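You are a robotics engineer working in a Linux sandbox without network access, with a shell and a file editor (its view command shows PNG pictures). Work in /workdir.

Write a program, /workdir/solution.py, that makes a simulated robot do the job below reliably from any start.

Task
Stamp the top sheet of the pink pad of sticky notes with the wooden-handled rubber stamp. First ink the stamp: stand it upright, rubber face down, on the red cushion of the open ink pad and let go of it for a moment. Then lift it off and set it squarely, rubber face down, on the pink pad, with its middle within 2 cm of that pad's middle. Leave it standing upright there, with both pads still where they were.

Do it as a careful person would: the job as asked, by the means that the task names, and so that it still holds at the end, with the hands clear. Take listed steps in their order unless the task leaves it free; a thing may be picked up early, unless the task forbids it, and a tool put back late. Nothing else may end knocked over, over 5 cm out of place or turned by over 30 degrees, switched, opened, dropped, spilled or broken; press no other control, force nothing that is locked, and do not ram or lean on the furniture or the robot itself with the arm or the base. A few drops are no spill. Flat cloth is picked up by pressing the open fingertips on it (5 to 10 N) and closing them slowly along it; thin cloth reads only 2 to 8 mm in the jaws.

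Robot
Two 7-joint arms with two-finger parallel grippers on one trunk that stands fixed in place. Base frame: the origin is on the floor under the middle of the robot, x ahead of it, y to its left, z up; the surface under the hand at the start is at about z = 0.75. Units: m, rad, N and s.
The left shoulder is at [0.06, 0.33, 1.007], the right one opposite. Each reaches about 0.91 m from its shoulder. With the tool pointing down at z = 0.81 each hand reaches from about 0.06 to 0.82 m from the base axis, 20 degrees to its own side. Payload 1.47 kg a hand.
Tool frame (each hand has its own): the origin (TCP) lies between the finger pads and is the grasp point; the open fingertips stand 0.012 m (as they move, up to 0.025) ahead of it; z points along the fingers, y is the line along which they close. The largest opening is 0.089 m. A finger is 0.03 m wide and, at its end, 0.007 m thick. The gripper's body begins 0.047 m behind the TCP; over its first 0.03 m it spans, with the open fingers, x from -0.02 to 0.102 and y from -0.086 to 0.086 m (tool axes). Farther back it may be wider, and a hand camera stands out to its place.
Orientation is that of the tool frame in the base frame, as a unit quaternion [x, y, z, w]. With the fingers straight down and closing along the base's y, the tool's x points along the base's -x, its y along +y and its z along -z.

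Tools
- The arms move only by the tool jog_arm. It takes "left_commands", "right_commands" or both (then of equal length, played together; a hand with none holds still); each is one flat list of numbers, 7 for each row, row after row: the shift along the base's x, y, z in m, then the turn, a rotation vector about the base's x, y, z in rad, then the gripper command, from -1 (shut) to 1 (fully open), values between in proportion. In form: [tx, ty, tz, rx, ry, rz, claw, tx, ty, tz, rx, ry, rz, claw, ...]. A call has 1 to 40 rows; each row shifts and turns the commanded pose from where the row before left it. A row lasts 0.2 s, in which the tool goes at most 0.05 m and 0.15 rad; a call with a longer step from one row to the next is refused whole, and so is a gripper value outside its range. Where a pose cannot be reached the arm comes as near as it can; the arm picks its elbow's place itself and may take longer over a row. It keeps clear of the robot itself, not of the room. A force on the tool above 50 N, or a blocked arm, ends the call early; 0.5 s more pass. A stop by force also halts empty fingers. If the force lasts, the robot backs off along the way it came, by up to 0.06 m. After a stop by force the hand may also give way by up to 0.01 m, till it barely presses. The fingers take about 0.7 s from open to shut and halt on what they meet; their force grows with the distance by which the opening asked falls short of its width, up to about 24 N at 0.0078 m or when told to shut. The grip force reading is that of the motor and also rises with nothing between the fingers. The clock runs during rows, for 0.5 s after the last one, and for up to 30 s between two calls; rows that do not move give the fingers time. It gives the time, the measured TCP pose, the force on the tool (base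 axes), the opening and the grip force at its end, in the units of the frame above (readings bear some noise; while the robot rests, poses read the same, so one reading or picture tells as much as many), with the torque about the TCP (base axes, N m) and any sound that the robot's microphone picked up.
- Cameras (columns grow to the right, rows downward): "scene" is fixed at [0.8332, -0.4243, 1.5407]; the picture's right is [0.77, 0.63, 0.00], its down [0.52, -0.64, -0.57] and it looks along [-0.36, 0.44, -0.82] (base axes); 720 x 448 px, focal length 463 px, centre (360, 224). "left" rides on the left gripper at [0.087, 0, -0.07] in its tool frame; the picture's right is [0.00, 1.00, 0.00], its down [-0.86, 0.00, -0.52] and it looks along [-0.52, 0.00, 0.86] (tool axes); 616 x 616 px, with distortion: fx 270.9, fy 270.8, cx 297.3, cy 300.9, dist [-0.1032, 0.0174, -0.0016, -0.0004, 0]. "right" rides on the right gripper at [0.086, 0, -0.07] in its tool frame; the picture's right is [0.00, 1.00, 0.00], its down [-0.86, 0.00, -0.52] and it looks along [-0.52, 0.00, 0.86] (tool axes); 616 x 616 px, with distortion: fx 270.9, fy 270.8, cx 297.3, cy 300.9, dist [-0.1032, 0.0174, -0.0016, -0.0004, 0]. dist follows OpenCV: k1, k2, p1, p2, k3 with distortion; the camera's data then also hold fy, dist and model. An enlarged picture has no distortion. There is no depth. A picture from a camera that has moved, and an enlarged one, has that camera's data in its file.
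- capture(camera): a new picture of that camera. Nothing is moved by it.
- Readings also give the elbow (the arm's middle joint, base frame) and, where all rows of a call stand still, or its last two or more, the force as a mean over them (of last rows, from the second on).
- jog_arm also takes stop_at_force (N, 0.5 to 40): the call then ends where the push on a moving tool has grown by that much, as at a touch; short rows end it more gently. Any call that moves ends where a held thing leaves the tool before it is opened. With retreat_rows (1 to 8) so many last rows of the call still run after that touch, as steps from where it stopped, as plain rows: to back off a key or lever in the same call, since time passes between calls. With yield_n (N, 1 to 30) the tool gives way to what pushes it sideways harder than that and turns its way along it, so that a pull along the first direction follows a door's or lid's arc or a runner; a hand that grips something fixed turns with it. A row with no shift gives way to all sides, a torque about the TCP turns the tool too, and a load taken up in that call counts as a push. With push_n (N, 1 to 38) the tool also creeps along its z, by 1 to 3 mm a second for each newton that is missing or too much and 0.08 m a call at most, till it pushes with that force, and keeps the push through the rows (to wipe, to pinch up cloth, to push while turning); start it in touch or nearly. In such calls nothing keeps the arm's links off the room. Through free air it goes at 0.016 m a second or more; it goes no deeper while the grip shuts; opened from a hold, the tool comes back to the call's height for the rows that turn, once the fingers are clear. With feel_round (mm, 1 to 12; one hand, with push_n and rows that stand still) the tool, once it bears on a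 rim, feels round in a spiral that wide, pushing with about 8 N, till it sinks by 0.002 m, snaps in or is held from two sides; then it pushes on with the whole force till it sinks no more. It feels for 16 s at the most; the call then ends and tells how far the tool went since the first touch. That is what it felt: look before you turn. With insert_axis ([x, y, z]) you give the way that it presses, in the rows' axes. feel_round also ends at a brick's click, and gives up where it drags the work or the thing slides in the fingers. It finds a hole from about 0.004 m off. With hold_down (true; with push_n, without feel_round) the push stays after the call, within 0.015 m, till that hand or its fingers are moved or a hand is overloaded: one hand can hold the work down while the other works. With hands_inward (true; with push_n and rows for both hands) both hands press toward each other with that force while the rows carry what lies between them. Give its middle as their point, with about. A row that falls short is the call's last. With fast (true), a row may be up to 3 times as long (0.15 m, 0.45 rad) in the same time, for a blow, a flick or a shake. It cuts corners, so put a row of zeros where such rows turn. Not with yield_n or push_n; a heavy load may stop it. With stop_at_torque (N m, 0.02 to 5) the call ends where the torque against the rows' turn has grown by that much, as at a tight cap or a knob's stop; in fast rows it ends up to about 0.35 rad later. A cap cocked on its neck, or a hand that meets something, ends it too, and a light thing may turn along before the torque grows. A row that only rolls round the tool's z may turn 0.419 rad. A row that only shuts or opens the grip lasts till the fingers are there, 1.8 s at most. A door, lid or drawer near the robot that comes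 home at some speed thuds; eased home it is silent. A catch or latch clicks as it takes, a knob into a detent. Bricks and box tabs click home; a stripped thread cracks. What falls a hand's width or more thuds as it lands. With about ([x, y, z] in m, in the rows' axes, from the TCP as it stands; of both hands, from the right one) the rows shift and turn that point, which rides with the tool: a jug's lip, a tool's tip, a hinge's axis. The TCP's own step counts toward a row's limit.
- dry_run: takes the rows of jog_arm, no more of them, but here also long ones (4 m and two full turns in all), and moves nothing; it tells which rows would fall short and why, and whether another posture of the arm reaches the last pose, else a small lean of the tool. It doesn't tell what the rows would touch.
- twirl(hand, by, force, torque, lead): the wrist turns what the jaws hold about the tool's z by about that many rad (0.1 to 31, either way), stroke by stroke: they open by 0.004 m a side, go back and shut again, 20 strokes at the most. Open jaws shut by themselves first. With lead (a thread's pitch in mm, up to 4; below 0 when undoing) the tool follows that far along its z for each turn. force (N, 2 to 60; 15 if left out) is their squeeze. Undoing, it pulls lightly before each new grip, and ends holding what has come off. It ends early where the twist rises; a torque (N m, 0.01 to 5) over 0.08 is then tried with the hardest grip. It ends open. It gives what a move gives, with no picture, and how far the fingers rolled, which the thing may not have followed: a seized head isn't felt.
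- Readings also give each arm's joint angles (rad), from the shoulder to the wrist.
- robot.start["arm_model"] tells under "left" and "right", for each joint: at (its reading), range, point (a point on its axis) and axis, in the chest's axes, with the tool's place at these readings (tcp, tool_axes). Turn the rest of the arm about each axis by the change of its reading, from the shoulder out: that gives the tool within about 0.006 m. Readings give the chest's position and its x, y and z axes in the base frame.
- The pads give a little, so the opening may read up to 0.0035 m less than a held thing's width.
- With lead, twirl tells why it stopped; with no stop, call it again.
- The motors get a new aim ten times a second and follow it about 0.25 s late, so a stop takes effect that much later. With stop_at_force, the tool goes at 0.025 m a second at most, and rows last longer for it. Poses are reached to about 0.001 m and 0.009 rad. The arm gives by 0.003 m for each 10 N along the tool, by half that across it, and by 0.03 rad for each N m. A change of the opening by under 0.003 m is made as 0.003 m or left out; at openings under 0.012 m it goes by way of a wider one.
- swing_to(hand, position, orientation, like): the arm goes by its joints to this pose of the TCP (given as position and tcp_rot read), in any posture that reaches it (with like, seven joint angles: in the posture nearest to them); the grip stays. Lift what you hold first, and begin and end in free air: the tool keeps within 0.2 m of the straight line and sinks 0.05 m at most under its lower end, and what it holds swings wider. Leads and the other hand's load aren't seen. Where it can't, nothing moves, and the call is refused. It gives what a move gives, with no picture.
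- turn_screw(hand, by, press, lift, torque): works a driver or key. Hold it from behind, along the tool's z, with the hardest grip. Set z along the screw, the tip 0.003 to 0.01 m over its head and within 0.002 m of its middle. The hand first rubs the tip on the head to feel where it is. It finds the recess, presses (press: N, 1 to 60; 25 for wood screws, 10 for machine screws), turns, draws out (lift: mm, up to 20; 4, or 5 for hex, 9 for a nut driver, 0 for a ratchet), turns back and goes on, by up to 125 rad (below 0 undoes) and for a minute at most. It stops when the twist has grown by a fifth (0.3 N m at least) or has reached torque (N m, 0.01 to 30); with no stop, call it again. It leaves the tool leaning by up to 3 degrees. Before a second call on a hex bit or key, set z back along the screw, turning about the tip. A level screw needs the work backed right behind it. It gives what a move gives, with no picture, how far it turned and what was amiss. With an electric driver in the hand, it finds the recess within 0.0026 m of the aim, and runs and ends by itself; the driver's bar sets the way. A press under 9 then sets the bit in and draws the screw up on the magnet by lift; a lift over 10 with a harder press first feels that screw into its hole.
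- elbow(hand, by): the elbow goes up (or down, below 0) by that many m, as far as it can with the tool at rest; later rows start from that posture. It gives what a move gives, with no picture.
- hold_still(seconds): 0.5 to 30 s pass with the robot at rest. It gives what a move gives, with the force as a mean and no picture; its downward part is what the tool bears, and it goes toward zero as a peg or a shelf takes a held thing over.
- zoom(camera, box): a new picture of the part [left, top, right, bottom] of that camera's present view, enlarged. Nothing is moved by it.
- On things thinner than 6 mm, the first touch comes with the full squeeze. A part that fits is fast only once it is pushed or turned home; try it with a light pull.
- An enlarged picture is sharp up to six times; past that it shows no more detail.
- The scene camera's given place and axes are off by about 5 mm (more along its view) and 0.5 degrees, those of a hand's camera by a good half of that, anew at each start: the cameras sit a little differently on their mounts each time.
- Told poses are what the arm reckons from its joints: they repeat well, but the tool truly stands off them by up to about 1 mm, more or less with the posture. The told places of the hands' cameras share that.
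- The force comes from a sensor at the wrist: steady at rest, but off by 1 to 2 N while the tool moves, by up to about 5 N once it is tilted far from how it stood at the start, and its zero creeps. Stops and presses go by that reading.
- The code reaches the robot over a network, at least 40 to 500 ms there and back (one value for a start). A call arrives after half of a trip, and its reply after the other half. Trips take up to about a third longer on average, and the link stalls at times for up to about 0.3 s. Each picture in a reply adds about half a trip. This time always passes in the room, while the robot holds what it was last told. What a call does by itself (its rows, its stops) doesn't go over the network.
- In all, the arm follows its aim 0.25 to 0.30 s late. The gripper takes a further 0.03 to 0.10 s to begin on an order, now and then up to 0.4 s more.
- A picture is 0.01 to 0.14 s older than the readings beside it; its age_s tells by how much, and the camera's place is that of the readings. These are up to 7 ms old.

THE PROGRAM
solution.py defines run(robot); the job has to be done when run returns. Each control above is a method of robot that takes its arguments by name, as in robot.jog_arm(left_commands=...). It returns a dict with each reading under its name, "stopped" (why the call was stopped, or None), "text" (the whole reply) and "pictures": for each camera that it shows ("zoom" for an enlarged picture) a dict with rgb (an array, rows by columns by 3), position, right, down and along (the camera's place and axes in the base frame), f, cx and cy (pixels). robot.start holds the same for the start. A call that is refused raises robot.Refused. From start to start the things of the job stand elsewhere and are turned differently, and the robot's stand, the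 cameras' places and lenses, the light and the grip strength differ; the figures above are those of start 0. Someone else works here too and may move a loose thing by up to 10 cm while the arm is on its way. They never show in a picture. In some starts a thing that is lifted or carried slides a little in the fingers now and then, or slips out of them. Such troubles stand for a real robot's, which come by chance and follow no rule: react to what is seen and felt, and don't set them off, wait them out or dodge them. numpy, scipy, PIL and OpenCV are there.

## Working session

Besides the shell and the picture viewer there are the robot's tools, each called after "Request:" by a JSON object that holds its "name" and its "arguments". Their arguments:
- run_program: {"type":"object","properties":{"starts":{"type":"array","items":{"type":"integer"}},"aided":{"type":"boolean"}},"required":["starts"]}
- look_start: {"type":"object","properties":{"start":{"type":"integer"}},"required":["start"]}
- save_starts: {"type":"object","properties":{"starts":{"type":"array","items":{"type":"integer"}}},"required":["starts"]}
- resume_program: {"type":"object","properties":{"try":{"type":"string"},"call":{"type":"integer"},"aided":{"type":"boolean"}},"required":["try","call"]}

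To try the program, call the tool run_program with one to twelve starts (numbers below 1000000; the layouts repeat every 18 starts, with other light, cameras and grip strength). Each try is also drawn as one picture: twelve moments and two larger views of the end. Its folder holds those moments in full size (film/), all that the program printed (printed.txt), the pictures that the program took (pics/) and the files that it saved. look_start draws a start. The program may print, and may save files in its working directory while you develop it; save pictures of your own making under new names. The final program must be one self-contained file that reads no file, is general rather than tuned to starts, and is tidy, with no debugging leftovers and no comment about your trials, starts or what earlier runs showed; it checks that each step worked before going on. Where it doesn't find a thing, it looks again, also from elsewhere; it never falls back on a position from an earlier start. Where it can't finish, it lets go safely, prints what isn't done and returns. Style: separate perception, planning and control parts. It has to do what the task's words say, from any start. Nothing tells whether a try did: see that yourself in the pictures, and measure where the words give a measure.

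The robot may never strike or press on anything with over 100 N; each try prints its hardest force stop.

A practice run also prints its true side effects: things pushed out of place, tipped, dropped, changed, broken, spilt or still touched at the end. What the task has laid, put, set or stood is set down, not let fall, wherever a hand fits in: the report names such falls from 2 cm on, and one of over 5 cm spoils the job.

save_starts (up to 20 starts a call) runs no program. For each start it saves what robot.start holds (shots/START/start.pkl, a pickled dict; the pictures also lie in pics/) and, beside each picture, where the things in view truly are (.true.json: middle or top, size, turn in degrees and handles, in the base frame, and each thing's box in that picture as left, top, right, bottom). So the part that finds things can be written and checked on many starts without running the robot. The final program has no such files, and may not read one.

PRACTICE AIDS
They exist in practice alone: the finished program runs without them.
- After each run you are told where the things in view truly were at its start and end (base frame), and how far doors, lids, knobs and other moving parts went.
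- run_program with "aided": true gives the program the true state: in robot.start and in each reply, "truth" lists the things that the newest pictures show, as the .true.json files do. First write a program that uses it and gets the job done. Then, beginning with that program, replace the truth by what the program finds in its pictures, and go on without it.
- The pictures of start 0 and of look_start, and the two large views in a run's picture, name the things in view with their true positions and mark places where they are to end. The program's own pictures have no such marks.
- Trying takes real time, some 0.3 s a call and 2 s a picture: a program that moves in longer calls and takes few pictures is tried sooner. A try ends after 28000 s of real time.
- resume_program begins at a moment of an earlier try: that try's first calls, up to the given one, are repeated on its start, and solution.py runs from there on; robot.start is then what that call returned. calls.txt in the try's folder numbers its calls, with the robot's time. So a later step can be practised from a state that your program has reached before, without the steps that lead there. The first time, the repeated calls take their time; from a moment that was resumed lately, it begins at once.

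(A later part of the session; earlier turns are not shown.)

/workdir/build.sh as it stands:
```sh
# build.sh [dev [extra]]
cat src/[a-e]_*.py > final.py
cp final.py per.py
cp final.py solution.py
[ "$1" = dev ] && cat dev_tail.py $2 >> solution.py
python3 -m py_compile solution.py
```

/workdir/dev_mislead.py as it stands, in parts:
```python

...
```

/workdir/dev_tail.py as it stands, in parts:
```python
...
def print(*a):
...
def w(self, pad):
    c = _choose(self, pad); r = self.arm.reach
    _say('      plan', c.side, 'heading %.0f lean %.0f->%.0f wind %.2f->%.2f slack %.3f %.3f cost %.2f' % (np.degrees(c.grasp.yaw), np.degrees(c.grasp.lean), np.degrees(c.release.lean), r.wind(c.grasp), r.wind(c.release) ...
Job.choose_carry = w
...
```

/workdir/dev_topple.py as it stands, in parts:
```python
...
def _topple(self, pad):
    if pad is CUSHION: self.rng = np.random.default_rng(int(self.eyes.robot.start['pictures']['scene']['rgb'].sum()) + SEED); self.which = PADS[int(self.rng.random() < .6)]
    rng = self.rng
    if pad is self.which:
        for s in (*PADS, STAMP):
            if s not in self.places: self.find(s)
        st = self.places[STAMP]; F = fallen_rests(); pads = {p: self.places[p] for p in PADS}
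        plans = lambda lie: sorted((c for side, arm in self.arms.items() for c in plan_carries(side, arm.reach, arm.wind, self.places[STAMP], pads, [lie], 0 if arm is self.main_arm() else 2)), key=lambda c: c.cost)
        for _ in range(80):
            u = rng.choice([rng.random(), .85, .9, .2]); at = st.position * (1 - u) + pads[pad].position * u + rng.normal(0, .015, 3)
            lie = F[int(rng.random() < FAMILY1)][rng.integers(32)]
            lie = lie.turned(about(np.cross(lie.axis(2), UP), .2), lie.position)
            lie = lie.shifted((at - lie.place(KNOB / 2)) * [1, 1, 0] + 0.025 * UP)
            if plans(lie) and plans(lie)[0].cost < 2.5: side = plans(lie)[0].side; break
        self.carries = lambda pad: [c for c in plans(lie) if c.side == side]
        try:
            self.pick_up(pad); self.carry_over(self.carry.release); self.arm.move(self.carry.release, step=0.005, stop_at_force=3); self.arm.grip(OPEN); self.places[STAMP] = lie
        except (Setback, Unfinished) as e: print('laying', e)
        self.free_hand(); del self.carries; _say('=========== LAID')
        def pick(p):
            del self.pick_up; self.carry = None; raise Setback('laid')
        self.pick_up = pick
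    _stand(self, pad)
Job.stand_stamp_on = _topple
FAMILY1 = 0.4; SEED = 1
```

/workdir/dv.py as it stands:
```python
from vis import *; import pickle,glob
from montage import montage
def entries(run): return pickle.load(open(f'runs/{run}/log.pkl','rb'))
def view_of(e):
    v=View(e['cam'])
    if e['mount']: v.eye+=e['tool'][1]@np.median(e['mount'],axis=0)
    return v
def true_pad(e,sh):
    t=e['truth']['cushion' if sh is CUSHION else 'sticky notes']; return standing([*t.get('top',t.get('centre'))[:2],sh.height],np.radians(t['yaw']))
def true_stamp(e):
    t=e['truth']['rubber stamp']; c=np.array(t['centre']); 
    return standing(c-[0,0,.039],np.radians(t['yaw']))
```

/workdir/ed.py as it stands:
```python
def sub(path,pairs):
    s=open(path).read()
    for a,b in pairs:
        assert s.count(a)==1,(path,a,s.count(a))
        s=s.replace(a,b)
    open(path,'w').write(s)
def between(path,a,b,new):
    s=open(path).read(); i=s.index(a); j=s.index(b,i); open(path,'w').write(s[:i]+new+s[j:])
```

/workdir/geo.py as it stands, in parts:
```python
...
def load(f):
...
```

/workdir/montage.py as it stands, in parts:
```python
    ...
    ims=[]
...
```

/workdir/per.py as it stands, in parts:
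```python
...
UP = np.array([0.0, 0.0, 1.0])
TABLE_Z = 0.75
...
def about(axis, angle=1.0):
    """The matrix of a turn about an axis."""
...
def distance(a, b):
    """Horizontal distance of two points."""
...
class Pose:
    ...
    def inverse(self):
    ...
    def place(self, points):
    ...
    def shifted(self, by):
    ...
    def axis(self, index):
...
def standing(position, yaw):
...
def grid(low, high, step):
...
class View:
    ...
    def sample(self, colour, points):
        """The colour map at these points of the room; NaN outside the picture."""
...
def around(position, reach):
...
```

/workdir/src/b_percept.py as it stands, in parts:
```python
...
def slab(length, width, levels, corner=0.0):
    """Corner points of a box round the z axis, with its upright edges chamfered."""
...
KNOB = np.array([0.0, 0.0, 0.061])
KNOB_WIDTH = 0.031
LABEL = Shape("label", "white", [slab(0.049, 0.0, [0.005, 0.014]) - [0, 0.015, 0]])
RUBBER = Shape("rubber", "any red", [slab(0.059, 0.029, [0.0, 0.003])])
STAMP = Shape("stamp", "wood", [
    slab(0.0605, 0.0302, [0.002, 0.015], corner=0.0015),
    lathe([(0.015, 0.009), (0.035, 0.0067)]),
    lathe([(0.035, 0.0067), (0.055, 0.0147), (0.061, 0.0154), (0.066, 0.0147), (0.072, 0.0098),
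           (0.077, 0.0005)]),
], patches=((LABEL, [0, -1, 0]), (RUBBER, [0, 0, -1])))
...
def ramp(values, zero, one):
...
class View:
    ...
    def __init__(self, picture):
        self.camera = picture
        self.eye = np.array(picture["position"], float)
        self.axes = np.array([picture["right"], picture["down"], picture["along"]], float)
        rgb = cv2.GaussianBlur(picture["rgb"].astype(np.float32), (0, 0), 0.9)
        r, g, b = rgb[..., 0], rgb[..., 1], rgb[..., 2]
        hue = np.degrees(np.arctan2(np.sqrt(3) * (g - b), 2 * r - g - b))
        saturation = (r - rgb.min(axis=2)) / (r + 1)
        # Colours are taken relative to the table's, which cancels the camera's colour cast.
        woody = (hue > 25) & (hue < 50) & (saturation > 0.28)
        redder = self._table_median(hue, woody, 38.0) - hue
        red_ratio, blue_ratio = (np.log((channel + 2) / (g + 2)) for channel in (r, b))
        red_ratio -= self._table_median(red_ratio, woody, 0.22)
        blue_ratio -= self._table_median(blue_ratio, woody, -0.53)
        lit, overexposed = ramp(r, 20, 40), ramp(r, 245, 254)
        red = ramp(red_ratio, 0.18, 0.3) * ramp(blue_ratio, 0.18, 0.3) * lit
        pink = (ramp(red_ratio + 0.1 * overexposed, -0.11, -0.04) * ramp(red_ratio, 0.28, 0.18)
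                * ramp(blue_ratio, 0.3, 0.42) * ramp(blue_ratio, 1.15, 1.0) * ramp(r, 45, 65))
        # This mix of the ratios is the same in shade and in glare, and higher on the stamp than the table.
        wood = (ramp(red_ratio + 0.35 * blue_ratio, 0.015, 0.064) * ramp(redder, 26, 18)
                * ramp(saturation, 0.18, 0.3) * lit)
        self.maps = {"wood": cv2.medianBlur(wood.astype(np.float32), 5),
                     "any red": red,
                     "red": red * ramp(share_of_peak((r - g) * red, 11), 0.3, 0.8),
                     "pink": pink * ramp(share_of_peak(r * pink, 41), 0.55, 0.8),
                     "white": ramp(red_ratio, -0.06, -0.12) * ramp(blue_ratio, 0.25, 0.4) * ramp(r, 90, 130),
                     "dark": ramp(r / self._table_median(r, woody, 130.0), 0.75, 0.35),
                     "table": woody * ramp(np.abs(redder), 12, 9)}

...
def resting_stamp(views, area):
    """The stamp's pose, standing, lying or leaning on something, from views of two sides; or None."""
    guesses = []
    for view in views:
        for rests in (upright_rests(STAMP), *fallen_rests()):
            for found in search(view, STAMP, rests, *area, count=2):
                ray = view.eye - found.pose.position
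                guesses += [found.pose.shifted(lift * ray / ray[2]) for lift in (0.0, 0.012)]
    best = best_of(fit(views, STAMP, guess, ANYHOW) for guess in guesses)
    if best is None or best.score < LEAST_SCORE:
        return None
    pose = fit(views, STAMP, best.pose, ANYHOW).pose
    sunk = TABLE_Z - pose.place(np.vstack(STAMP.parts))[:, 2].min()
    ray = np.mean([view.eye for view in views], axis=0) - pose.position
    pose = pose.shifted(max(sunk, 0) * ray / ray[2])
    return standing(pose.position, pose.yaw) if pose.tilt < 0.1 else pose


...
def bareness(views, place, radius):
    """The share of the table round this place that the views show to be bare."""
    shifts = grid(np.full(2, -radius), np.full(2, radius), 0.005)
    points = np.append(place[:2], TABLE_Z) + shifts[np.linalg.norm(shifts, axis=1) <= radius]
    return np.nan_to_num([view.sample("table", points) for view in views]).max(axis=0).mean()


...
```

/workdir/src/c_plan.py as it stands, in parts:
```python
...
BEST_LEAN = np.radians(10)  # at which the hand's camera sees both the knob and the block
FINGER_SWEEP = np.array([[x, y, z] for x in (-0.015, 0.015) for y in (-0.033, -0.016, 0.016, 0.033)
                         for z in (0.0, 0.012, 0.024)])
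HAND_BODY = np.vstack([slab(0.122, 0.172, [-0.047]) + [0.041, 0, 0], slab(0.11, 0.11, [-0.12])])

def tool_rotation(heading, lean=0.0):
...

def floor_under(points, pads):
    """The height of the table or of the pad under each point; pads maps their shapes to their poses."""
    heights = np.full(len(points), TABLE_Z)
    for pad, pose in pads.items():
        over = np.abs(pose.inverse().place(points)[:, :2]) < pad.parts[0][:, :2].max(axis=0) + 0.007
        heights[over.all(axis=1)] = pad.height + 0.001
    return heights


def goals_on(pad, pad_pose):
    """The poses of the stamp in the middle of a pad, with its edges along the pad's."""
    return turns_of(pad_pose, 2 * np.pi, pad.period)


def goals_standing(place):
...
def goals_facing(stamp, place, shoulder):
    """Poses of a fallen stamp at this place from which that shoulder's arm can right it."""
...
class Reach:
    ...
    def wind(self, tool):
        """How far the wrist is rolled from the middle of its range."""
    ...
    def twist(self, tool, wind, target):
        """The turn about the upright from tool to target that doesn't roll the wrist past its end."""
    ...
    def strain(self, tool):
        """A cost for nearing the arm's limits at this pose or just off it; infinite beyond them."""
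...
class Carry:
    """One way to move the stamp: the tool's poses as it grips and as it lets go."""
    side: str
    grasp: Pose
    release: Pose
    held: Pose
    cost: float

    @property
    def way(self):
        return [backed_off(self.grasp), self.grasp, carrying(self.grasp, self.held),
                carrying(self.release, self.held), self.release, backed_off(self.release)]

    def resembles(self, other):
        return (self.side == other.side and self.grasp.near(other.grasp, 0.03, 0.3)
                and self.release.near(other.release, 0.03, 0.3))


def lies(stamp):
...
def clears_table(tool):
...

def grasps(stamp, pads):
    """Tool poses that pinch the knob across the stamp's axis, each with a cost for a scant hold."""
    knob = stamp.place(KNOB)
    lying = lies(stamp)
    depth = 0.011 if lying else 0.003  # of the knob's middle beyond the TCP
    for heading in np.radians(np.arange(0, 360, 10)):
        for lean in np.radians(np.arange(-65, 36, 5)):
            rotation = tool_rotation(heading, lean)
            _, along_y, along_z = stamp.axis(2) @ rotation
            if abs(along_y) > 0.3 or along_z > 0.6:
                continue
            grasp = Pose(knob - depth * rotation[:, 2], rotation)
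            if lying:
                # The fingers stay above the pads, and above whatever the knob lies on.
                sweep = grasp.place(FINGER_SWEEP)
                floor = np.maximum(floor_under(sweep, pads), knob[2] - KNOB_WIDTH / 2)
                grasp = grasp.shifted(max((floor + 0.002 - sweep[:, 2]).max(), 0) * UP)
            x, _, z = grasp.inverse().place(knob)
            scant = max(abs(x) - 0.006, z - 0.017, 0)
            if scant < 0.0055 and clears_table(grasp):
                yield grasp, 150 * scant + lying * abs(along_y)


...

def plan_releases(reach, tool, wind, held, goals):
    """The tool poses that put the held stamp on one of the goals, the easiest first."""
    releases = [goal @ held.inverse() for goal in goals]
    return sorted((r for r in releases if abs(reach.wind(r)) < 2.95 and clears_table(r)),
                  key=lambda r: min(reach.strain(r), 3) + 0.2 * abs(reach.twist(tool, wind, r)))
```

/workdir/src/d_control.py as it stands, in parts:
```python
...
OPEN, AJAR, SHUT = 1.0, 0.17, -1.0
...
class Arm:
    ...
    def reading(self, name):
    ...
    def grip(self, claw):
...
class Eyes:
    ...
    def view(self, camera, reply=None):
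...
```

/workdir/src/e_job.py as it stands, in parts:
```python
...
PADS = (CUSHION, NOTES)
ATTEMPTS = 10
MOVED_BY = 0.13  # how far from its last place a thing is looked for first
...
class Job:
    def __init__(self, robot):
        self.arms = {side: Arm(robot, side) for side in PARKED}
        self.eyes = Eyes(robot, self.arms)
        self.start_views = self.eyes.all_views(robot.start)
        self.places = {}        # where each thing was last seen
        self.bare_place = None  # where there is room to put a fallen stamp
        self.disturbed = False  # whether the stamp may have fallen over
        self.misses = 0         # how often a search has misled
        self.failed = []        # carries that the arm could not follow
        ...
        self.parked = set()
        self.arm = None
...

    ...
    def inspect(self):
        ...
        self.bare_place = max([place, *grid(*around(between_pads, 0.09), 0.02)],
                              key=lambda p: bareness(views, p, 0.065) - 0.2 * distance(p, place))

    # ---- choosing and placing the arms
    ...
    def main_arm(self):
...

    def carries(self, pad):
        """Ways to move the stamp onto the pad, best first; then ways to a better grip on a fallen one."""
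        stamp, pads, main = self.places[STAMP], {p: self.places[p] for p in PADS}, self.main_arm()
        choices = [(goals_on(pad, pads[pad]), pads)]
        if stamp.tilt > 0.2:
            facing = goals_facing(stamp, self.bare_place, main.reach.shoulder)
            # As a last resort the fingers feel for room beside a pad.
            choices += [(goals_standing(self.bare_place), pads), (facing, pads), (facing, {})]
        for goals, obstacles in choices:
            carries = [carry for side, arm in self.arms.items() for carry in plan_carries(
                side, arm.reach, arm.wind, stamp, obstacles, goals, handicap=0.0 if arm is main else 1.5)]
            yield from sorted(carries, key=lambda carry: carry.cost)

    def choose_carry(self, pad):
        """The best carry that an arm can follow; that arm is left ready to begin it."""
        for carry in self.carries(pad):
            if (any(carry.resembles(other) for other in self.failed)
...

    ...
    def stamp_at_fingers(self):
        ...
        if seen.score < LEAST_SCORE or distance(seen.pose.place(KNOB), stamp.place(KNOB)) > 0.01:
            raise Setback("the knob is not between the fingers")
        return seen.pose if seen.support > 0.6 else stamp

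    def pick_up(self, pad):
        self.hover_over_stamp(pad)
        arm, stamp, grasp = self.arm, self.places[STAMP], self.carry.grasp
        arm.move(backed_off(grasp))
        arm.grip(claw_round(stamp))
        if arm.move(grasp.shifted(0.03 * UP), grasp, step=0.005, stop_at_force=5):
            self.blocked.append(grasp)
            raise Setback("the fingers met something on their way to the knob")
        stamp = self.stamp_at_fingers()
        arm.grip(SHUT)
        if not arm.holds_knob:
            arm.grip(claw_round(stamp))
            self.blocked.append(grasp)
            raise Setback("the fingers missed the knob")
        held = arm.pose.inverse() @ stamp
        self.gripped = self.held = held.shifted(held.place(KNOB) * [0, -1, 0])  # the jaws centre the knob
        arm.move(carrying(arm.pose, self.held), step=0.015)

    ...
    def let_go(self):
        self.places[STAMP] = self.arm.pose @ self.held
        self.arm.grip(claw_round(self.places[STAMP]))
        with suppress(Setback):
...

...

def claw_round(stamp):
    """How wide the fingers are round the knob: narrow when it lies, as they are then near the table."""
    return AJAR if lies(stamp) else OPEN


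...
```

View /workdir/pics/m.png

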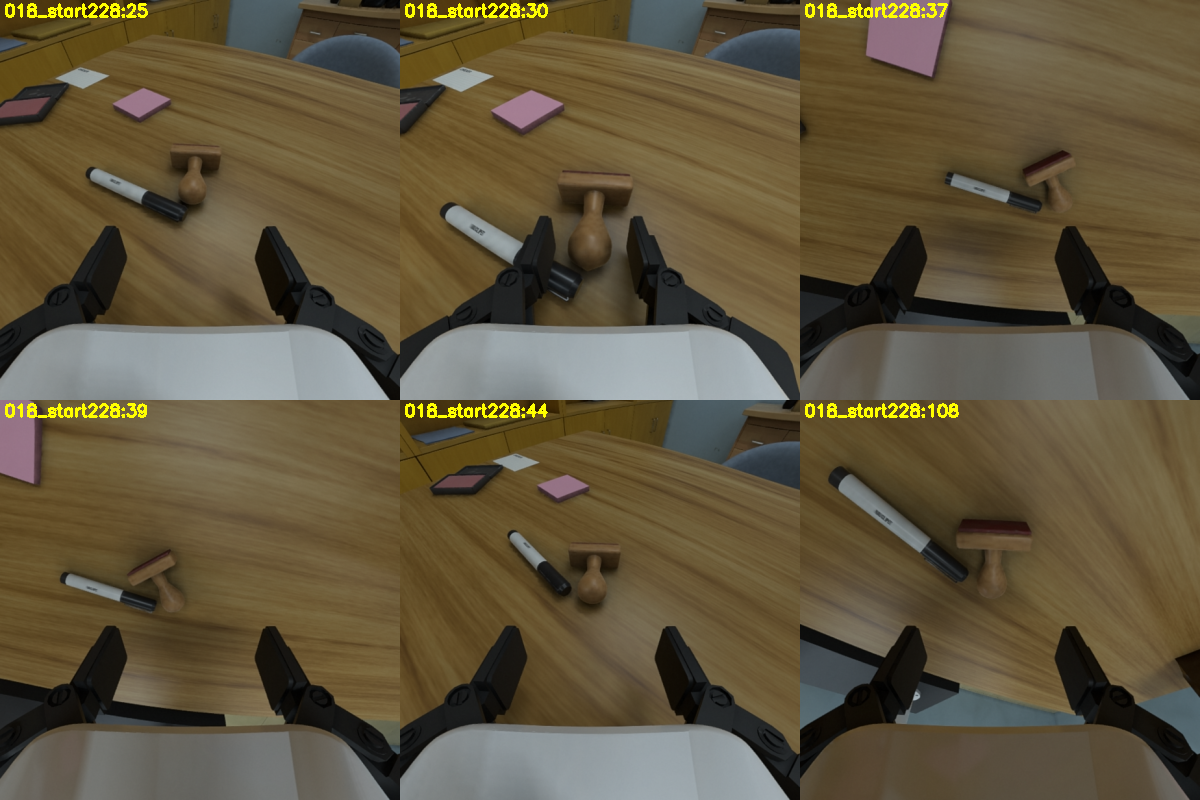

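```bash
cd /workdir && cp -r src src_v9 && sh build.sh && cat > t22.py <<'E'
from dv import *; import sys
def rectdist(p,c,yaw,L,W):
    q=np.abs(about(UP,-np.radians(yaw))[:2,:2]@(np.array(p[:2])-c[:2]))-[L/2,W/2]; return np.linalg.norm(np.maximum(q,0))
R=[]
for f in sorted(glob.glob('runs/01[0-8]_*/log.pkl')):
    E=[e for e in pickle.load(open(f,'rb')) if e['tag'].startswith('inspect')]; last=None
    for a,b in zip(E[::2],E[1::2]):
        T=b['truth']; t=T['rubber stamp']
        if t['tilt']<30 or t['centre']==last: continue
        last=t['centre']; V=[view_of(a),view_of(b)]; k=np.array(t['handles'][0])
        d={n[:3]:rectdist(k,np.array(T[n]['centre']),T[n]['yaw'],*T[n]['size'][:2]) for n in('marker pen','ink pad','sticky notes','order card') if n in T and 'yaw' in T[n]}
        n=min(d,key=d.get); out=[]
        for r,z in ((.04,.008),(.035,.008)):
            sh=grid(np.full(2,-r),np.full(2,r),.005); P=np.append(k[:2],TABLE_Z+z)+sh[np.linalg.norm(sh,axis=1)<=r]
            S=np.nan_to_num([np.maximum(v.sample('table',P),v.sample('wood',P)) for v in V]); out+=[S.max(0).mean(),S.mean()]
        R.append((round(d[n]*1000),n,f[5:-8],a['n'],np.round(out,2).tolist()))
for r in sorted(R): print(*r)
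E
python3 t22.py
```

```text
0 ink 010_start3 20 [0.5600000023841858, 0.4300000071525574, 0.6200000047683716, 0.4699999988079071]
0 ink 011_start1 20 [0.5099999904632568, 0.36000001430511475, 0.5699999928474426, 0.4000000059604645]
0 ink 012_start10 40 [0.6899999976158142, 0.6100000143051147, 0.7099999785423279, 0.6299999952316284]
0 ink 012_start7 19 [0.7599999904632568, 0.6299999952316284, 0.8100000023841858, 0.6700000166893005]
0 ink 012_start9 18 [0.41999998688697815, 0.3499999940395355, 0.49000000953674316, 0.4099999964237213]
0 ink 014_start209 92 [0.4699999988079071, 0.3400000035762787, 0.5299999713897705, 0.3700000047683716]
0 ink 014_start209 110 [0.47999998927116394, 0.33000001311302185, 0.5400000214576721, 0.3799999952316284]
0 ink 014_start209 124 [0.47999998927116394, 0.33000001311302185, 0.5400000214576721, 0.3799999952316284]
0 ink 014_start211 19 [0.6200000047683716, 0.46000000834465027, 0.6499999761581421, 0.44999998807907104]
0 ink 016_start215 18 [0.3400000035762787, 0.27000001072883606, 0.41999998688697815, 0.3499999940395355]
0 sti 014_start205 39 [0.5799999833106995, 0.44999998807907104, 0.6100000143051147, 0.4699999988079071]
0 sti 014_start207 49 [0.49000000953674316, 0.4300000071525574, 0.5099999904632568, 0.4399999976158142]
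9 ink 016_start216 39 [0.800000011920929, 0.7699999809265137, 0.8199999928474426, 0.7900000214576721]
19 mar 018_start228 18 [0.9100000262260437, 0.8999999761581421, 0.9300000071525574, 0.9200000166893005]
22 ink 012_start4 40 [0.8600000143051147, 0.8500000238418579, 0.8899999856948853, 0.8899999856948853]
23 mar 018_start228 37 [0.9599999785423279, 0.9599999785423279, 0.9800000190734863, 0.9800000190734863]
27 ink 012_start5 38 [0.9100000262260437, 0.8899999856948853, 0.9599999785423279, 0.9300000071525574]
28 sti 016_start212 39 [0.9200000166893005, 0.8600000143051147, 0.9399999976158142, 0.8700000047683716]
29 ink 016_start214 19 [0.9599999785423279, 0.9100000262260437, 0.9900000095367432, 0.9399999976158142]
30 sti 016_start212 81 [0.9100000262260437, 0.8100000023841858, 0.9399999976158142, 0.8399999737739563]
34 ink 014_start210 41 [1.0, 1.0, 1.0, 1.0]
35 ink 016_start210 41 [1.0, 1.0, 1.0, 1.0]
35 sti 014_start207 60 [0.9800000190734863, 0.9700000286102295, 0.9900000095367432, 0.9900000095367432]
36 ink 012_start6 18 [0.9900000095367432, 0.9100000262260437, 1.0, 0.9300000071525574]
41 mar 014_start209 153 [1.0, 1.0, 1.0, 1.0]
41 mar 016_start213 60 [1.0, 1.0, 1.0, 1.0]
43 ink 014_start206 39 [1.0, 0.9900000095367432, 1.0, 1.0]
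47 sti 016_start209 69 [1.0, 0.9900000095367432, 1.0, 0.9900000095367432]
49 ink 014_start202 40 [1.0, 1.0, 1.0, 1.0]
49 mar 015_start19 37 [1.0, 1.0, 1.0, 1.0]
49 mar 016_start209 17 [1.0, 1.0, 1.0, 1.0]
52 ink 012_start5 18 [1.0, 1.0, 1.0, 1.0]
52 ink 016_start217 40 [0.9300000071525574, 0.9100000262260437, 0.949999988079071, 0.9300000071525574]
52 mar 016_start215 42 [1.0, 1.0, 1.0, 1.0]
54 mar 012_start6 59 [1.0, 1.0, 1.0, 1.0]
57 sti 012_start10 68 [0.9900000095367432, 0.9599999785423279, 0.9900000095367432, 0.9599999785423279]
58 ink 012_start12 39 [1.0, 0.9900000095367432, 1.0, 1.0]
60 sti 016_start212 61 [1.0, 0.9800000190734863, 1.0, 0.9800000190734863]
73 sti 013_start201 38 [0.949999988079071, 0.8399999737739563, 0.9700000286102295, 0.8399999737739563]
73 sti 017_start223 51 [0.8999999761581421, 0.8799999952316284, 0.949999988079071, 0.9300000071525574]
75 mar 010_start0 65 [1.0, 0.9900000095367432, 1.0, 1.0]
75 mar 015_start19 50 [1.0, 1.0, 1.0, 1.0]
75 mar 016_start213 39 [1.0, 0.8999999761581421, 1.0, 0.8999999761581421]
77 ink 014_start205 74 [1.0, 0.9800000190734863, 1.0, 0.9900000095367432]
82 mar 015_start19 18 [1.0, 0.9700000286102295, 1.0, 0.9700000286102295]
87 sti 014_start209 38 [1.0, 1.0, 1.0, 1.0]
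88 ink 014_start211 43 [1.0, 1.0, 1.0, 1.0]
89 ink 016_start215 53 [1.0, 1.0, 1.0, 1.0]
89 ink 017_start223 71 [1.0, 0.9800000190734863, 1.0, 0.9800000190734863]
94 mar 013_start22 84 [1.0, 1.0, 1.0, 1.0]
94 sti 014_start209 16 [1.0, 1.0, 1.0, 1.0]
96 ink 012_start5 114 [1.0, 1.0, 1.0, 1.0]
99 ink 011_start8 50 [1.0, 1.0, 1.0, 0.9900000095367432]
100 ink 013_start22 18 [1.0, 1.0, 1.0, 1.0]
101 sti 012_start13 68 [1.0, 1.0, 1.0, 1.0]
104 sti 016_start212 106 [1.0, 0.9700000286102295, 1.0, 0.9700000286102295]
107 sti 014_start205 63 [1.0, 0.9800000190734863, 1.0, 0.9900000095367432]
108 mar 013_start22 62 [1.0, 1.0, 1.0, 1.0]
109 mar 016_start209 28 [1.0, 1.0, 1.0, 1.0]
121 ink 015_start201 39 [1.0, 0.9900000095367432, 1.0, 0.9900000095367432]
124 ink 014_start203 19 [1.0, 1.0, 1.0, 1.0]
124 sti 011_start8 39 [1.0, 1.0, 1.0, 0.9900000095367432]
127 sti 012_start13 44 [1.0, 1.0, 1.0, 1.0]
```

```bash
cd /workdir && python3 - <<'E'
from ed import *
sub('src/b_percept.py',[
("KNOB_WIDTH = 0.031\n","KNOB_WIDTH = 0.031\nBLOCK_SIZE = (0.0605, 0.0302)\n"),
("slab(0.0605, 0.0302, [0.002, 0.015], corner=0.0015)","slab(*BLOCK_SIZE, [0.002, 0.015], corner=0.0015)"),
('''"table": woody * ramp(np.abs(redder), 12, 9)}''','''"bare": np.maximum(woody * ramp(np.abs(redder), 12, 9), wood)}'''),
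('''    """The share of the table round this place that the views show to be bare."""''','''    """The share of the table round this place that the views show to be bare, but for the stamp."""'''),
('np.append(place[:2], TABLE_Z) + shifts[','np.append(place[:2], TABLE_Z + 0.008) + shifts['),
('view.sample("table", points)','view.sample("bare", points)'),
('''    sunk = TABLE_Z - pose.place(np.vstack(STAMP.parts))[:, 2].min()
    ray = np.mean([view.eye for view in views], axis=0) - pose.position
    pose = pose.shifted(max(sunk, 0) * ray / ray[2])
''','''    gap = pose.place(np.vstack(STAMP.parts))[:, 2].min() - TABLE_Z
    if gap < 0.005:  # it rests on the table, which tells its distance better than the views do
        ray = pose.position - np.mean([view.eye for view in views], axis=0)
        pose = pose.shifted(-gap * ray / ray[2])
'''),
])
between('src/c_plan.py','def floor_under','def goals_on','')
between('src/c_plan.py','def grasps(','def plan_releases','''def tool_rotations(least_lean, most_lean):
    """Orientations of the tool at every heading, with leans in this range of degrees."""
    return [tool_rotation(heading, lean) for heading in np.radians(np.arange(0, 360, 10))
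            for lean in np.radians(np.arange(least_lean, most_lean + 1, 5))]


def knob_grasps(stamp):
    """Ways to pinch the knob across the stamp's axis: the tool's pose, the width and a cost."""
    knob = stamp.place(KNOB)
    depth = 0.011 if lies(stamp) else 0.003  # of the knob's middle beyond the TCP
    for rotation in tool_rotations(-65, 35):
        _, along_y, along_z = stamp.axis(2) @ rotation
        if abs(along_y) > 0.3 or along_z > 0.6:
            continue
        grasp = Pose(knob - depth * rotation[:, 2], rotation)
        if lies(stamp):  # the fingers stay above what the knob lies on
            dip = knob[2] - KNOB_WIDTH / 2 + 0.002 - grasp.place(FINGER_SWEEP)[:, 2].min()
            grasp = grasp.shifted(max(dip, 0) * UP)
        x, _, z = grasp.inverse().place(knob)
        scant = max(abs(x) - 0.006, z - 0.017, 0)
        if scant < 0.0055 and clears_table(grasp):
            yield grasp, KNOB_WIDTH, 150 * scant + lies(stamp) * abs(along_y)


def block_grasps(stamp):
    """Ways to pinch a lying stamp's block, with the fingertips above the low things beside it."""
    corners = stamp.place(STAMP.parts[0])
    tips = np.append(corners[:, :2].mean(axis=0), corners[:, 2].min() + 0.017)
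    level = np.abs(stamp.rotation[2, :2]).argmin()
    for rotation in tool_rotations(-15, 15):
        grasp = Pose(tips - 0.019 * rotation[:, 2], rotation)
        skew = 1 - abs(stamp.axis(level) @ grasp.axis(1))
        if skew < 0.06:
            yield grasp, BLOCK_SIZE[level], 40 * skew + 3 * abs(grasp.lean)


def plan_carries(side, reach, wind, stamp, grasps, goals, handicap):
    """The ways for one arm, whose wrist now has this wind, to move the stamp to one of the goals."""
    carries = []
    for grasp, width, cost in grasps(stamp):
        held, grasp_wind = grasp.inverse() @ stamp, reach.wind(grasp)
        cost += handicap + 0.1 * abs(grasp_wind - wind) + reach.strain(grasp)
        for goal in goals if cost < np.inf else []:
            release = goal @ held.inverse()
            if release.lean < np.radians(-36) or not clears_table(release):
                continue
            total = (cost + 2 * abs(release.lean - BEST_LEAN) + (release.lean < -0.05)
                     + reach.strain(release) + 0.2 * abs(reach.twist(grasp, grasp_wind, release)))
            if total < np.inf:
                carries.append(Carry(side, grasp, release, held, width, total))
    return carries


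''')
sub('src/c_plan.py',[
("    held: Pose\n    cost: float\n","    held: Pose    # the stamp's pose in the tool frame\n    width: float  # of what the fingers pinch\n    cost: float\n"),
("FINGER_SWEEP = np.array([[x, y, z] for x in (-0.015, 0.015) for y in (-0.033, -0.016, 0.016, 0.033)\n                         for z in (0.0, 0.012, 0.024)])\n",
 "FINGER_SWEEP = slab(0.03, 0.066, [0.0, 0.024])\n"),
])
sub('src/d_control.py',[
('''    @property
    def holds_knob(self):
        return self.claw == SHUT and abs(self.reading("opening") - KNOB_WIDTH) < 0.007
''','''    def holds(self, width):
        return self.claw == SHUT and abs(self.reading("opening") - width) < 0.007
'''),
])
sub('src/e_job.py',[
("ATTEMPTS = 10","ATTEMPTS = 12"),
("        self.disturbed = False  # whether","        self.crowded = False    # whether something is close by the fallen stamp's knob\n        self.disturbed = False  # whether"),
('''                              key=lambda p: bareness(views, p, 0.065) - 0.2 * distance(p, place))
''','''                              key=lambda p: bareness(views, p, 0.08) - 0.1 * distance(p, place))
        self.crowded = bareness(views, stamp.place(KNOB), 0.04) < 0.97 and self.bare_place is not place
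'''),
("        arm.grip(claw_round(stamp))\n        if arm.move","        arm.grip(claw)\n        if arm.move"),
("        arm, stamp, grasp = self.arm, self.places[STAMP], self.carry.grasp\n","        arm, grasp, claw = self.arm, self.carry.grasp, claw_round(self.places[STAMP], self.carry.width)\n"),
('''        if not arm.holds_knob:
            arm.grip(claw_round(stamp))
''','''        if not arm.holds(self.carry.width):
            arm.grip(claw)
'''),
('"the fingers missed the knob"','"the fingers missed the stamp"'),
('"the fingers met something on their way to the knob"','"the fingers met something on their way to the stamp"'),
('"the knob is not between the fingers"','"the stamp is not between the fingers"'),
("        if not arm.holds_knob:\n","        if not arm.holds(KNOB_WIDTH):\n"),
("self.arm.grip(claw_round(self.places[STAMP]))","self.arm.grip(claw_round(self.places[STAMP], self.carry.width))"),
('''def claw_round(stamp):
    """How wide the fingers are round the knob: narrow when it lies, as they are then near the table."""
    return AJAR if lies(stamp) else OPEN
''','''def claw_round(stamp, width):
    """How wide the fingers are round this width: narrow if the stamp lies, as they are then low."""
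    return AJAR if lies(stamp) and width < 0.04 else OPEN
'''),
("# the jaws centre the knob","# the jaws centre it"),
])
between('src/e_job.py','    def carries(','    def choose_carry','''    def carries(self, pad):
        """Ways to move the stamp onto the pad, best first, and ways to a better grip on a fallen one."""
        stamp, main = self.places[STAMP], self.main_arm()
        choices = [(knob_grasps, goals_on(pad, self.places[pad]))]
        if stamp.tilt > 0.2:
            choices.append((knob_grasps, goals_standing(self.bare_place)))
        if lies(stamp):
            facing = goals_facing(stamp, self.bare_place, main.reach.shoulder)
            choices.insert(0 if self.crowded else 2, (block_grasps, facing))
            choices.append((knob_grasps, facing))
        for grasps, goals in choices:
            carries = [carry for side, arm in self.arms.items() for carry in plan_carries(
                side, arm.reach, arm.wind, stamp, grasps, goals, handicap=0.0 if arm is main else 1.5)]
            yield from sorted(carries, key=lambda carry: carry.cost)

''')
sub('dev_topple.py',[("self.places[STAMP], pads, [lie]","self.places[STAMP], knob_grasps, [lie]")])
sub('dev_tail.py',[("'heading %.0f lean","'w%.0f crowded %d ' % (c.width*1000, self.crowded), 'heading %.0f lean")])
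E
grep -n "floor_under\|holds_knob\|\"table\"" src/*.py; sh build.sh dev dev_mislead.py; sed -n '/^def goals_facing/,/^class Reach/p' src/c_plan.py
```

```text
def goals_facing(stamp, place, shoulder):
    """Poses of a fallen stamp at this place from which that shoulder's arm can right it."""
    moved = stamp.shifted((place - stamp.place(KNOB / 2)) * [1, 1, 0])
    turned = (moved.turned(about(UP, yaw), place) for yaw in np.radians(np.arange(0, 360, 15)))
    return [goal for goal in turned if unit(goal.axis(2)[:2]) @ unit((shoulder - place)[:2]) > 0.8]


class Reach:
```

```bash
cd /workdir && python3 - <<'E'
from ed import *
between('src/e_job.py','        self.places[STAMP], place = stamp, stamp.place(KNOB / 2)','    # ---- choosing and placing','''        self.places[STAMP] = stamp
        if stamp.tilt > 0.2:
            self.find_room(views)

    def find_room(self, close_views):
        """Note the barest place for the fallen stamp, and whether its knob is hemmed in where it is."""
        stamp, views = self.places[STAMP], [*close_views, self.eyes.view("scene")]
        place = stamp.place(KNOB / 2)
        between_pads = np.mean([self.places[pad].position for pad in PADS], axis=0)
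        self.bare_place = max([place, *grid(*around(between_pads, 0.1), 0.02)],
                              key=lambda p: bareness(views, p, 0.08) - 0.1 * distance(p, place))
        self.crowded = bareness(close_views, stamp.place(KNOB), 0.04) < 0.97 and self.bare_place is not place

''')
E
cat > dev_none.py <<'E'
E
sh build.sh dev dev_mislead.py; grep -n "tilt > 0.2\|tilt < 0.2\|tilt < 0.1" src/*.py
```

```text
src/b_percept.py:337:    return standing(pose.position, pose.yaw) if pose.tilt < 0.1 else pose
src/e_job.py:99:        if stamp.tilt > 0.2:
src/e_job.py:134:        if stamp.tilt > 0.2:
src/e_job.py:330:    return (distance(stamp.position, pad_pose.position) < 0.012 and stamp.tilt < 0.2
```

Request:
{"name": "run_program", "arguments": {"starts": [228], "aided": true}}

```text
start 228: the program ran to its end; ended at 233 s after 133 calls; force stops 0; side effects: none; picture: runs/019_start228/film.png
truly, at the start (base frame, m): rubber stamp middle [0.632, -0.228, 0.789], turned -85.0 degrees; ink pad top [0.553, 0.136, 0.764], turned -57.0 degrees; sticky notes middle [0.677, -0.07, 0.755], turned -99.0 degrees; ink pad middle [0.583, 0.156, 0.758], turned -57.0 degrees; marker pen middle [0.515, -0.192, 0.759], turned -86.0 degrees; order card middle [0.718, 0.165, 0.75], its own corners [[0.685, 0.231, 0.75], [0.676, 0.104, 0.75], [0.751, 0.099, 0.75], [0.76, 0.226, 0.75]], 100% lying open
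truly, at the end (base frame, m): rubber stamp middle [0.677, -0.072, 0.799], turned -99.0 degrees; ink pad top [0.553, 0.136, 0.764], turned -57.0 degrees; sticky notes middle [0.677, -0.07, 0.755], turned -99.0 degrees; marker pen middle [0.515, -0.192, 0.759], turned -86.0 degrees; ink pad middle [0.583, 0.156, 0.758], turned -57.0 degrees; order card middle [0.718, 0.165, 0.75], its own corners [[0.685, 0.231, 0.75], [0.676, 0.104, 0.75], [0.751, 0.099, 0.75], [0.76, 0.226, 0.75]], 100% lying open
Trying again: stopped in row 16 (right hand): the held thing left the tool; the commanded pose is now the measured one
Trying again: the stamp is not where it was seen
Trying again: stopped in row 16 (right hand): the held thing left the tool; the commanded pose is now the measured one
Trying again: stopped in row 7 (right hand): the held thing left the tool; the commanded pose is now the measured one
Done: the inked stamp stands on the pink pad.
```

```bash
cd /workdir && python3 - <<'E'
s=open('dev_topple.py').read()
s=s.replace("            if plans(lie) and","""            thing = _T.get(rng.choice(['marker pen', 'marker pen', 'ink pad', 'ink pad', 'sticky notes']))
            if not thing: continue
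            half = np.array(thing['size'][:2]) / 2; frame = standing(thing['centre'], np.radians(thing['yaw'])); k = rng.integers(2) if thing['name'] != 'marker pen' else 1
            q = rng.uniform(-1, 1, 2) * half; q[k] = rng.choice([-1, 1]) * (half[k] + (0.019 if thing['name'] == 'marker pen' else rng.choice([.018, .018, -.01, -.03])))
            lie = lie.shifted((frame.place([*q, 0]) - lie.place(KNOB)) * [1, 1, 0])
            if thing['name'] == 'marker pen' and np.abs(frame.inverse().place(lie.place(STAMP.parts[0]))[:, 1] * 1).min() < .014: continue
            if thing['name'] == 'marker pen' and frame.inverse().place(lie.position)[1] * q[1] < 0: continue
            if plans(lie) and""")
s=s.replace("range(80)","range(200)").replace("FAMILY1 = 0.4; SEED = 1","FAMILY1 = 0.2; SEED = 2")
open('dev_crowd.py','w').write(s)
E
sh build.sh dev dev_crowd.py
```

```text
(no output)
```

Request:
{"name": "run_program", "arguments": {"starts": [234,235,236,237,238,239,240,241], "aided": true}}

```text
start 234: the program ran to its end; ended at 229 s after 113 calls; force stops 0; side effects: none; picture: runs/020_start234/film.png
truly, at the start (base frame, m): rubber stamp middle [0.581, -0.066, 0.789], turned -85.0 degrees; ink pad top [0.535, 0.1, 0.764], turned -45.0 degrees; sticky notes middle [0.769, -0.144, 0.755], turned -160.0 degrees; ink pad middle [0.561, 0.126, 0.758], turned -45.0 degrees; marker pen middle [0.515, -0.162, 0.759], turned -86.0 degrees; order card middle [0.718, 0.165, 0.75], its own corners [[0.685, 0.231, 0.75], [0.676, 0.104, 0.75], [0.751, 0.099, 0.75], [0.76, 0.226, 0.75]], 100% lying open
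truly, at the end (base frame, m): rubber stamp middle [0.768, -0.141, 0.799], turned -160.0 degrees; ink pad top [0.535, 0.1, 0.764], turned -45.0 degrees; sticky notes middle [0.769, -0.144, 0.755], turned -160.0 degrees; marker pen middle [0.515, -0.162, 0.759], turned -86.0 degrees; order card middle [0.718, 0.165, 0.75], its own corners [[0.685, 0.231, 0.75], [0.676, 0.104, 0.75], [0.752, 0.099, 0.75], [0.761, 0.226, 0.75]], 100% lying open; ink pad middle [0.561, 0.126, 0.758], turned -45.0 degrees
Trying again: laid
Trying again: the fingers missed the stamp
Trying again: the fallen stamp needs another grip
Done: the inked stamp stands on the pink pad.

start 235: the program ran to its end; ended at 83 s after 57 calls; force stops 0; side effects: none; picture: runs/020_start235/film.png
truly, at the start (base frame, m): rubber stamp middle [0.517, -0.083, 0.789], turned -85.0 degrees; ink pad top [0.543, 0.13, 0.764], turned 76.0 degrees; sticky notes middle [0.645, -0.119, 0.755], turned -140.0 degrees; marker pen middle [0.399, -0.12, 0.759], turned -86.0 degrees; ink pad middle [0.508, 0.139, 0.758], turned 76.0 degrees; order card middle [0.668, 0.115, 0.75], its own corners [[0.635, 0.181, 0.75], [0.626, 0.054, 0.75], [0.701, 0.049, 0.75], [0.71, 0.176, 0.75]], 100% lying open
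truly, at the end (base frame, m): rubber stamp middle [0.643, -0.121, 0.799], turned -137.0 degrees; ink pad top [0.543, 0.13, 0.764], turned 76.0 degrees; sticky notes middle [0.645, -0.119, 0.755], turned -140.0 degrees; order card middle [0.668, 0.115, 0.75], its own corners [[0.635, 0.181, 0.75], [0.626, 0.054, 0.75], [0.701, 0.049, 0.75], [0.71, 0.176, 0.75]], 100% lying open; marker pen middle [0.399, -0.12, 0.759], turned -86.0 degrees; ink pad middle [0.508, 0.139, 0.758], turned 76.0 degrees
laying no hand reaches both the stamp and the pink pad
Trying again: laid
Done: the inked stamp stands on the pink pad.

start 236: the program ran to its end; ended at 237 s after 129 calls; force stops 0; side effects: none; picture: runs/020_start236/film.png
truly, at the start (base frame, m): rubber stamp middle [0.608, 0.014, 0.789], turned -85.0 degrees; ink pad top [0.486, 0.079, 0.764], turned -164.0 degrees; sticky notes middle [0.595, -0.279, 0.755], turned -23.0 degrees; ink pad middle [0.496, 0.044, 0.758], turned -164.0 degrees; marker pen middle [0.381, -0.12, 0.759], turned -86.0 degrees; order card middle [0.668, 0.115, 0.75], its own corners [[0.635, 0.181, 0.75], [0.626, 0.054, 0.75], [0.701, 0.049, 0.75], [0.71, 0.176, 0.75]], 100% lying open
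truly, at the end (base frame, m): rubber stamp middle [0.594, -0.281, 0.799], turned -15.0 degrees; ink pad top [0.486, 0.079, 0.764], turned -164.0 degrees; sticky notes middle [0.595, -0.279, 0.755], turned -23.0 degrees; marker pen middle [0.397, -0.118, 0.76], turned -86.0 degrees; ink pad middle [0.496, 0.044, 0.758], turned -164.0 degrees; order card middle [0.668, 0.115, 0.75], its own corners [[0.635, 0.181, 0.75], [0.626, 0.054, 0.75], [0.701, 0.049, 0.75], [0.71, 0.176, 0.75]], 100% lying open
Trying again: laid
Trying again: the fingers missed the stamp
Trying again: the fallen stamp needs another grip
Trying again: the stamp is not where it was seen
Done: the inked stamp stands on the pink pad.

start 237: the program ran to its end; ended at 160 s after 89 calls; force stops 0; side effects: none; picture: runs/020_start237/film.png
truly, at the start (base frame, m): rubber stamp middle [0.698, 0.026, 0.789], turned -85.0 degrees; ink pad top [0.619, 0.178, 0.764], turned 110.0 degrees; sticky notes middle [0.579, -0.282, 0.755], turned 118.0 degrees; ink pad middle [0.585, 0.166, 0.758], turned 110.0 degrees; order card middle [0.718, 0.165, 0.75], its own corners [[0.685, 0.231, 0.75], [0.676, 0.104, 0.75], [0.751, 0.099, 0.75], [0.76, 0.226, 0.75]], 100% lying open; marker pen middle [0.432, -0.07, 0.759], turned -86.0 degrees
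truly, at the end (base frame, m): rubber stamp middle [0.578, -0.277, 0.799], turned -151.0 degrees; ink pad top [0.62, 0.179, 0.764], turned 109.0 degrees; sticky notes middle [0.579, -0.282, 0.755], turned 118.0 degrees; marker pen middle [0.432, -0.07, 0.759], turned -86.0 degrees
Trying again: laid
Trying again: the fallen stamp needs another grip
Done: the inked stamp stands on the pink pad.

start 238: the program ran to its end; ended at 157 s after 89 calls; force stops 0; side effects: none; picture: runs/020_start238/film.png
truly, at the start (base frame, m): rubber stamp middle [0.762, -0.101, 0.789], turned -85.0 degrees; ink pad top [0.559, 0.093, 0.764], turned 123.0 degrees; sticky notes middle [0.573, -0.458, 0.755], turned -46.0 degrees; ink pad middle [0.529, 0.073, 0.758], turned 123.0 degrees; marker pen middle [0.515, -0.25, 0.759], turned -86.0 degrees; order card middle [0.718, 0.115, 0.75], its own corners [[0.685, 0.181, 0.75], [0.676, 0.054, 0.75], [0.751, 0.049, 0.75], [0.76, 0.176, 0.75]], 100% lying open
truly, at the end (base frame, m): rubber stamp middle [0.574, -0.458, 0.799], turned -134.0 degrees; ink pad top [0.559, 0.093, 0.764], turned 123.0 degrees; sticky notes middle [0.573, -0.458, 0.755], turned -46.0 degrees; marker pen middle [0.515, -0.25, 0.759], turned -86.0 degrees
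Trying again: laid
Trying again: the stamp does not stand in the middle of the pink pad
Done: the inked stamp stands on the pink pad.

start 239: the program ran to its end; ended at 208 s after 105 calls; force stops 0; side effects: none; picture: runs/020_start239/film.png
truly, at the start (base frame, m): rubber stamp middle [0.558, -0.025, 0.789], turned -85.0 degrees; ink pad top [0.722, -0.057, 0.764], turned -75.0 degrees; sticky notes middle [0.66, -0.431, 0.755], turned 155.0 degrees; marker pen middle [0.515, -0.272, 0.759], turned -86.0 degrees; order card middle [0.718, 0.115, 0.75], its own corners [[0.685, 0.181, 0.75], [0.676, 0.054, 0.75], [0.751, 0.049, 0.75], [0.76, 0.176, 0.75]], 100% lying open; ink pad middle [0.757, -0.047, 0.758], turned -75.0 degrees
truly, at the end (base frame, m): rubber stamp middle [0.66, -0.431, 0.799], turned 156.0 degrees; ink pad top [0.715, -0.067, 0.764], turned -73.0 degrees; sticky notes middle [0.66, -0.431, 0.755], turned 155.0 degrees; marker pen middle [0.515, -0.272, 0.759], turned -86.0 degrees; ink pad middle [0.75, -0.057, 0.758], turned -73.0 degrees
Trying again: laid
Trying again: the fallen stamp needs another grip
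Trying again: the fingers met something on their way to the stamp
Done: the inked stamp stands on the pink pad.

start 240: the program ran to its end; ended at 313 s after 161 calls; force stops 0; side effects: stamp tipped; stamp on the floor; stamp was dropped, not set down; picture: runs/020_start240/film.png
truly, at the start (base frame, m): rubber stamp middle [0.626, -0.057, 0.789], turned -85.0 degrees; ink pad top [0.597, 0.079, 0.764], turned 64.0 degrees; sticky notes middle [0.697, -0.415, 0.755], turned 155.0 degrees; ink pad middle [0.564, 0.095, 0.758], turned 64.0 degrees; marker pen middle [0.565, -0.171, 0.759], turned -86.0 degrees; order card middle [0.768, 0.115, 0.75], its own corners [[0.735, 0.181, 0.75], [0.726, 0.054, 0.75], [0.801, 0.049, 0.75], [0.81, 0.176, 0.75]], 100% lying open
truly, at the end (base frame, m): rubber stamp middle [0.704, 0.669, 0.016], turned -155.0 degrees; ink pad top [0.597, 0.079, 0.764], turned 64.0 degrees; sticky notes middle [0.697, -0.415, 0.755], turned 155.0 degrees; marker pen middle [0.565, -0.171, 0.759], turned -86.0 degrees
Trying again: laid
Trying again: the stamp is not near its last place
Trying again: the stamp is not where it was seen
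Trying again: the stamp is not where it was seen
Trying again: the stamp is not near its last place
Trying again: the stamp is not where it was seen
Trying again: no hand reaches both the stamp and the ink cushion
Trying again: the stamp is not where it was seen
Trying again: no hand reaches both the stamp and the ink cushion
Trying again: the stamp is not where it was seen
Trying again: no hand reaches both the stamp and the ink cushion
Trying again: no hand reaches both the stamp and the ink cushion
Not done: the stamp was not stood on the ink cushion or the pink pad, as 12 attempts failed.

start 241: the program ran to its end; ended at 222 s after 148 calls; force stops 0; side effects: none; picture: runs/020_start241/film.png
truly, at the start (base frame, m): rubber stamp middle [0.647, 0.09, 0.789], turned -85.0 degrees; ink pad top [0.432, 0.132, 0.764], turned -90.0 degrees; sticky notes middle [0.74, -0.031, 0.755], turned 143.0 degrees; marker pen middle [0.408, -0.12, 0.759], turned -86.0 degrees; ink pad middle [0.468, 0.132, 0.758], turned -90.0 degrees
truly, at the end (base frame, m): rubber stamp middle [0.74, -0.033, 0.799], turned -127.0 degrees; ink pad top [0.437, 0.132, 0.764], turned -89.0 degrees; sticky notes middle [0.74, -0.031, 0.755], turned 143.0 degrees; order card middle [0.768, 0.115, 0.75], its own corners [[0.735, 0.181, 0.75], [0.726, 0.054, 0.75], [0.801, 0.049, 0.75], [0.81, 0.176, 0.75]], 100% lying open; marker pen middle [0.408, -0.12, 0.759], turned -86.0 degrees; ink pad middle [0.473, 0.133, 0.758], turned -89.0 degrees
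Trying again: laid
Trying again: the fingers met something on their way to the stamp
Trying again: the stamp is not where it was seen
Trying again: the stamp is not where it was seen
Trying again: the stamp is not where it was seen
Trying again: the stamp is not where it was seen
Trying again: stopped in row 6 (right hand): the held thing left the tool; the commanded pose is now the measured one
Done: the inked stamp stands on the pink pad.
```

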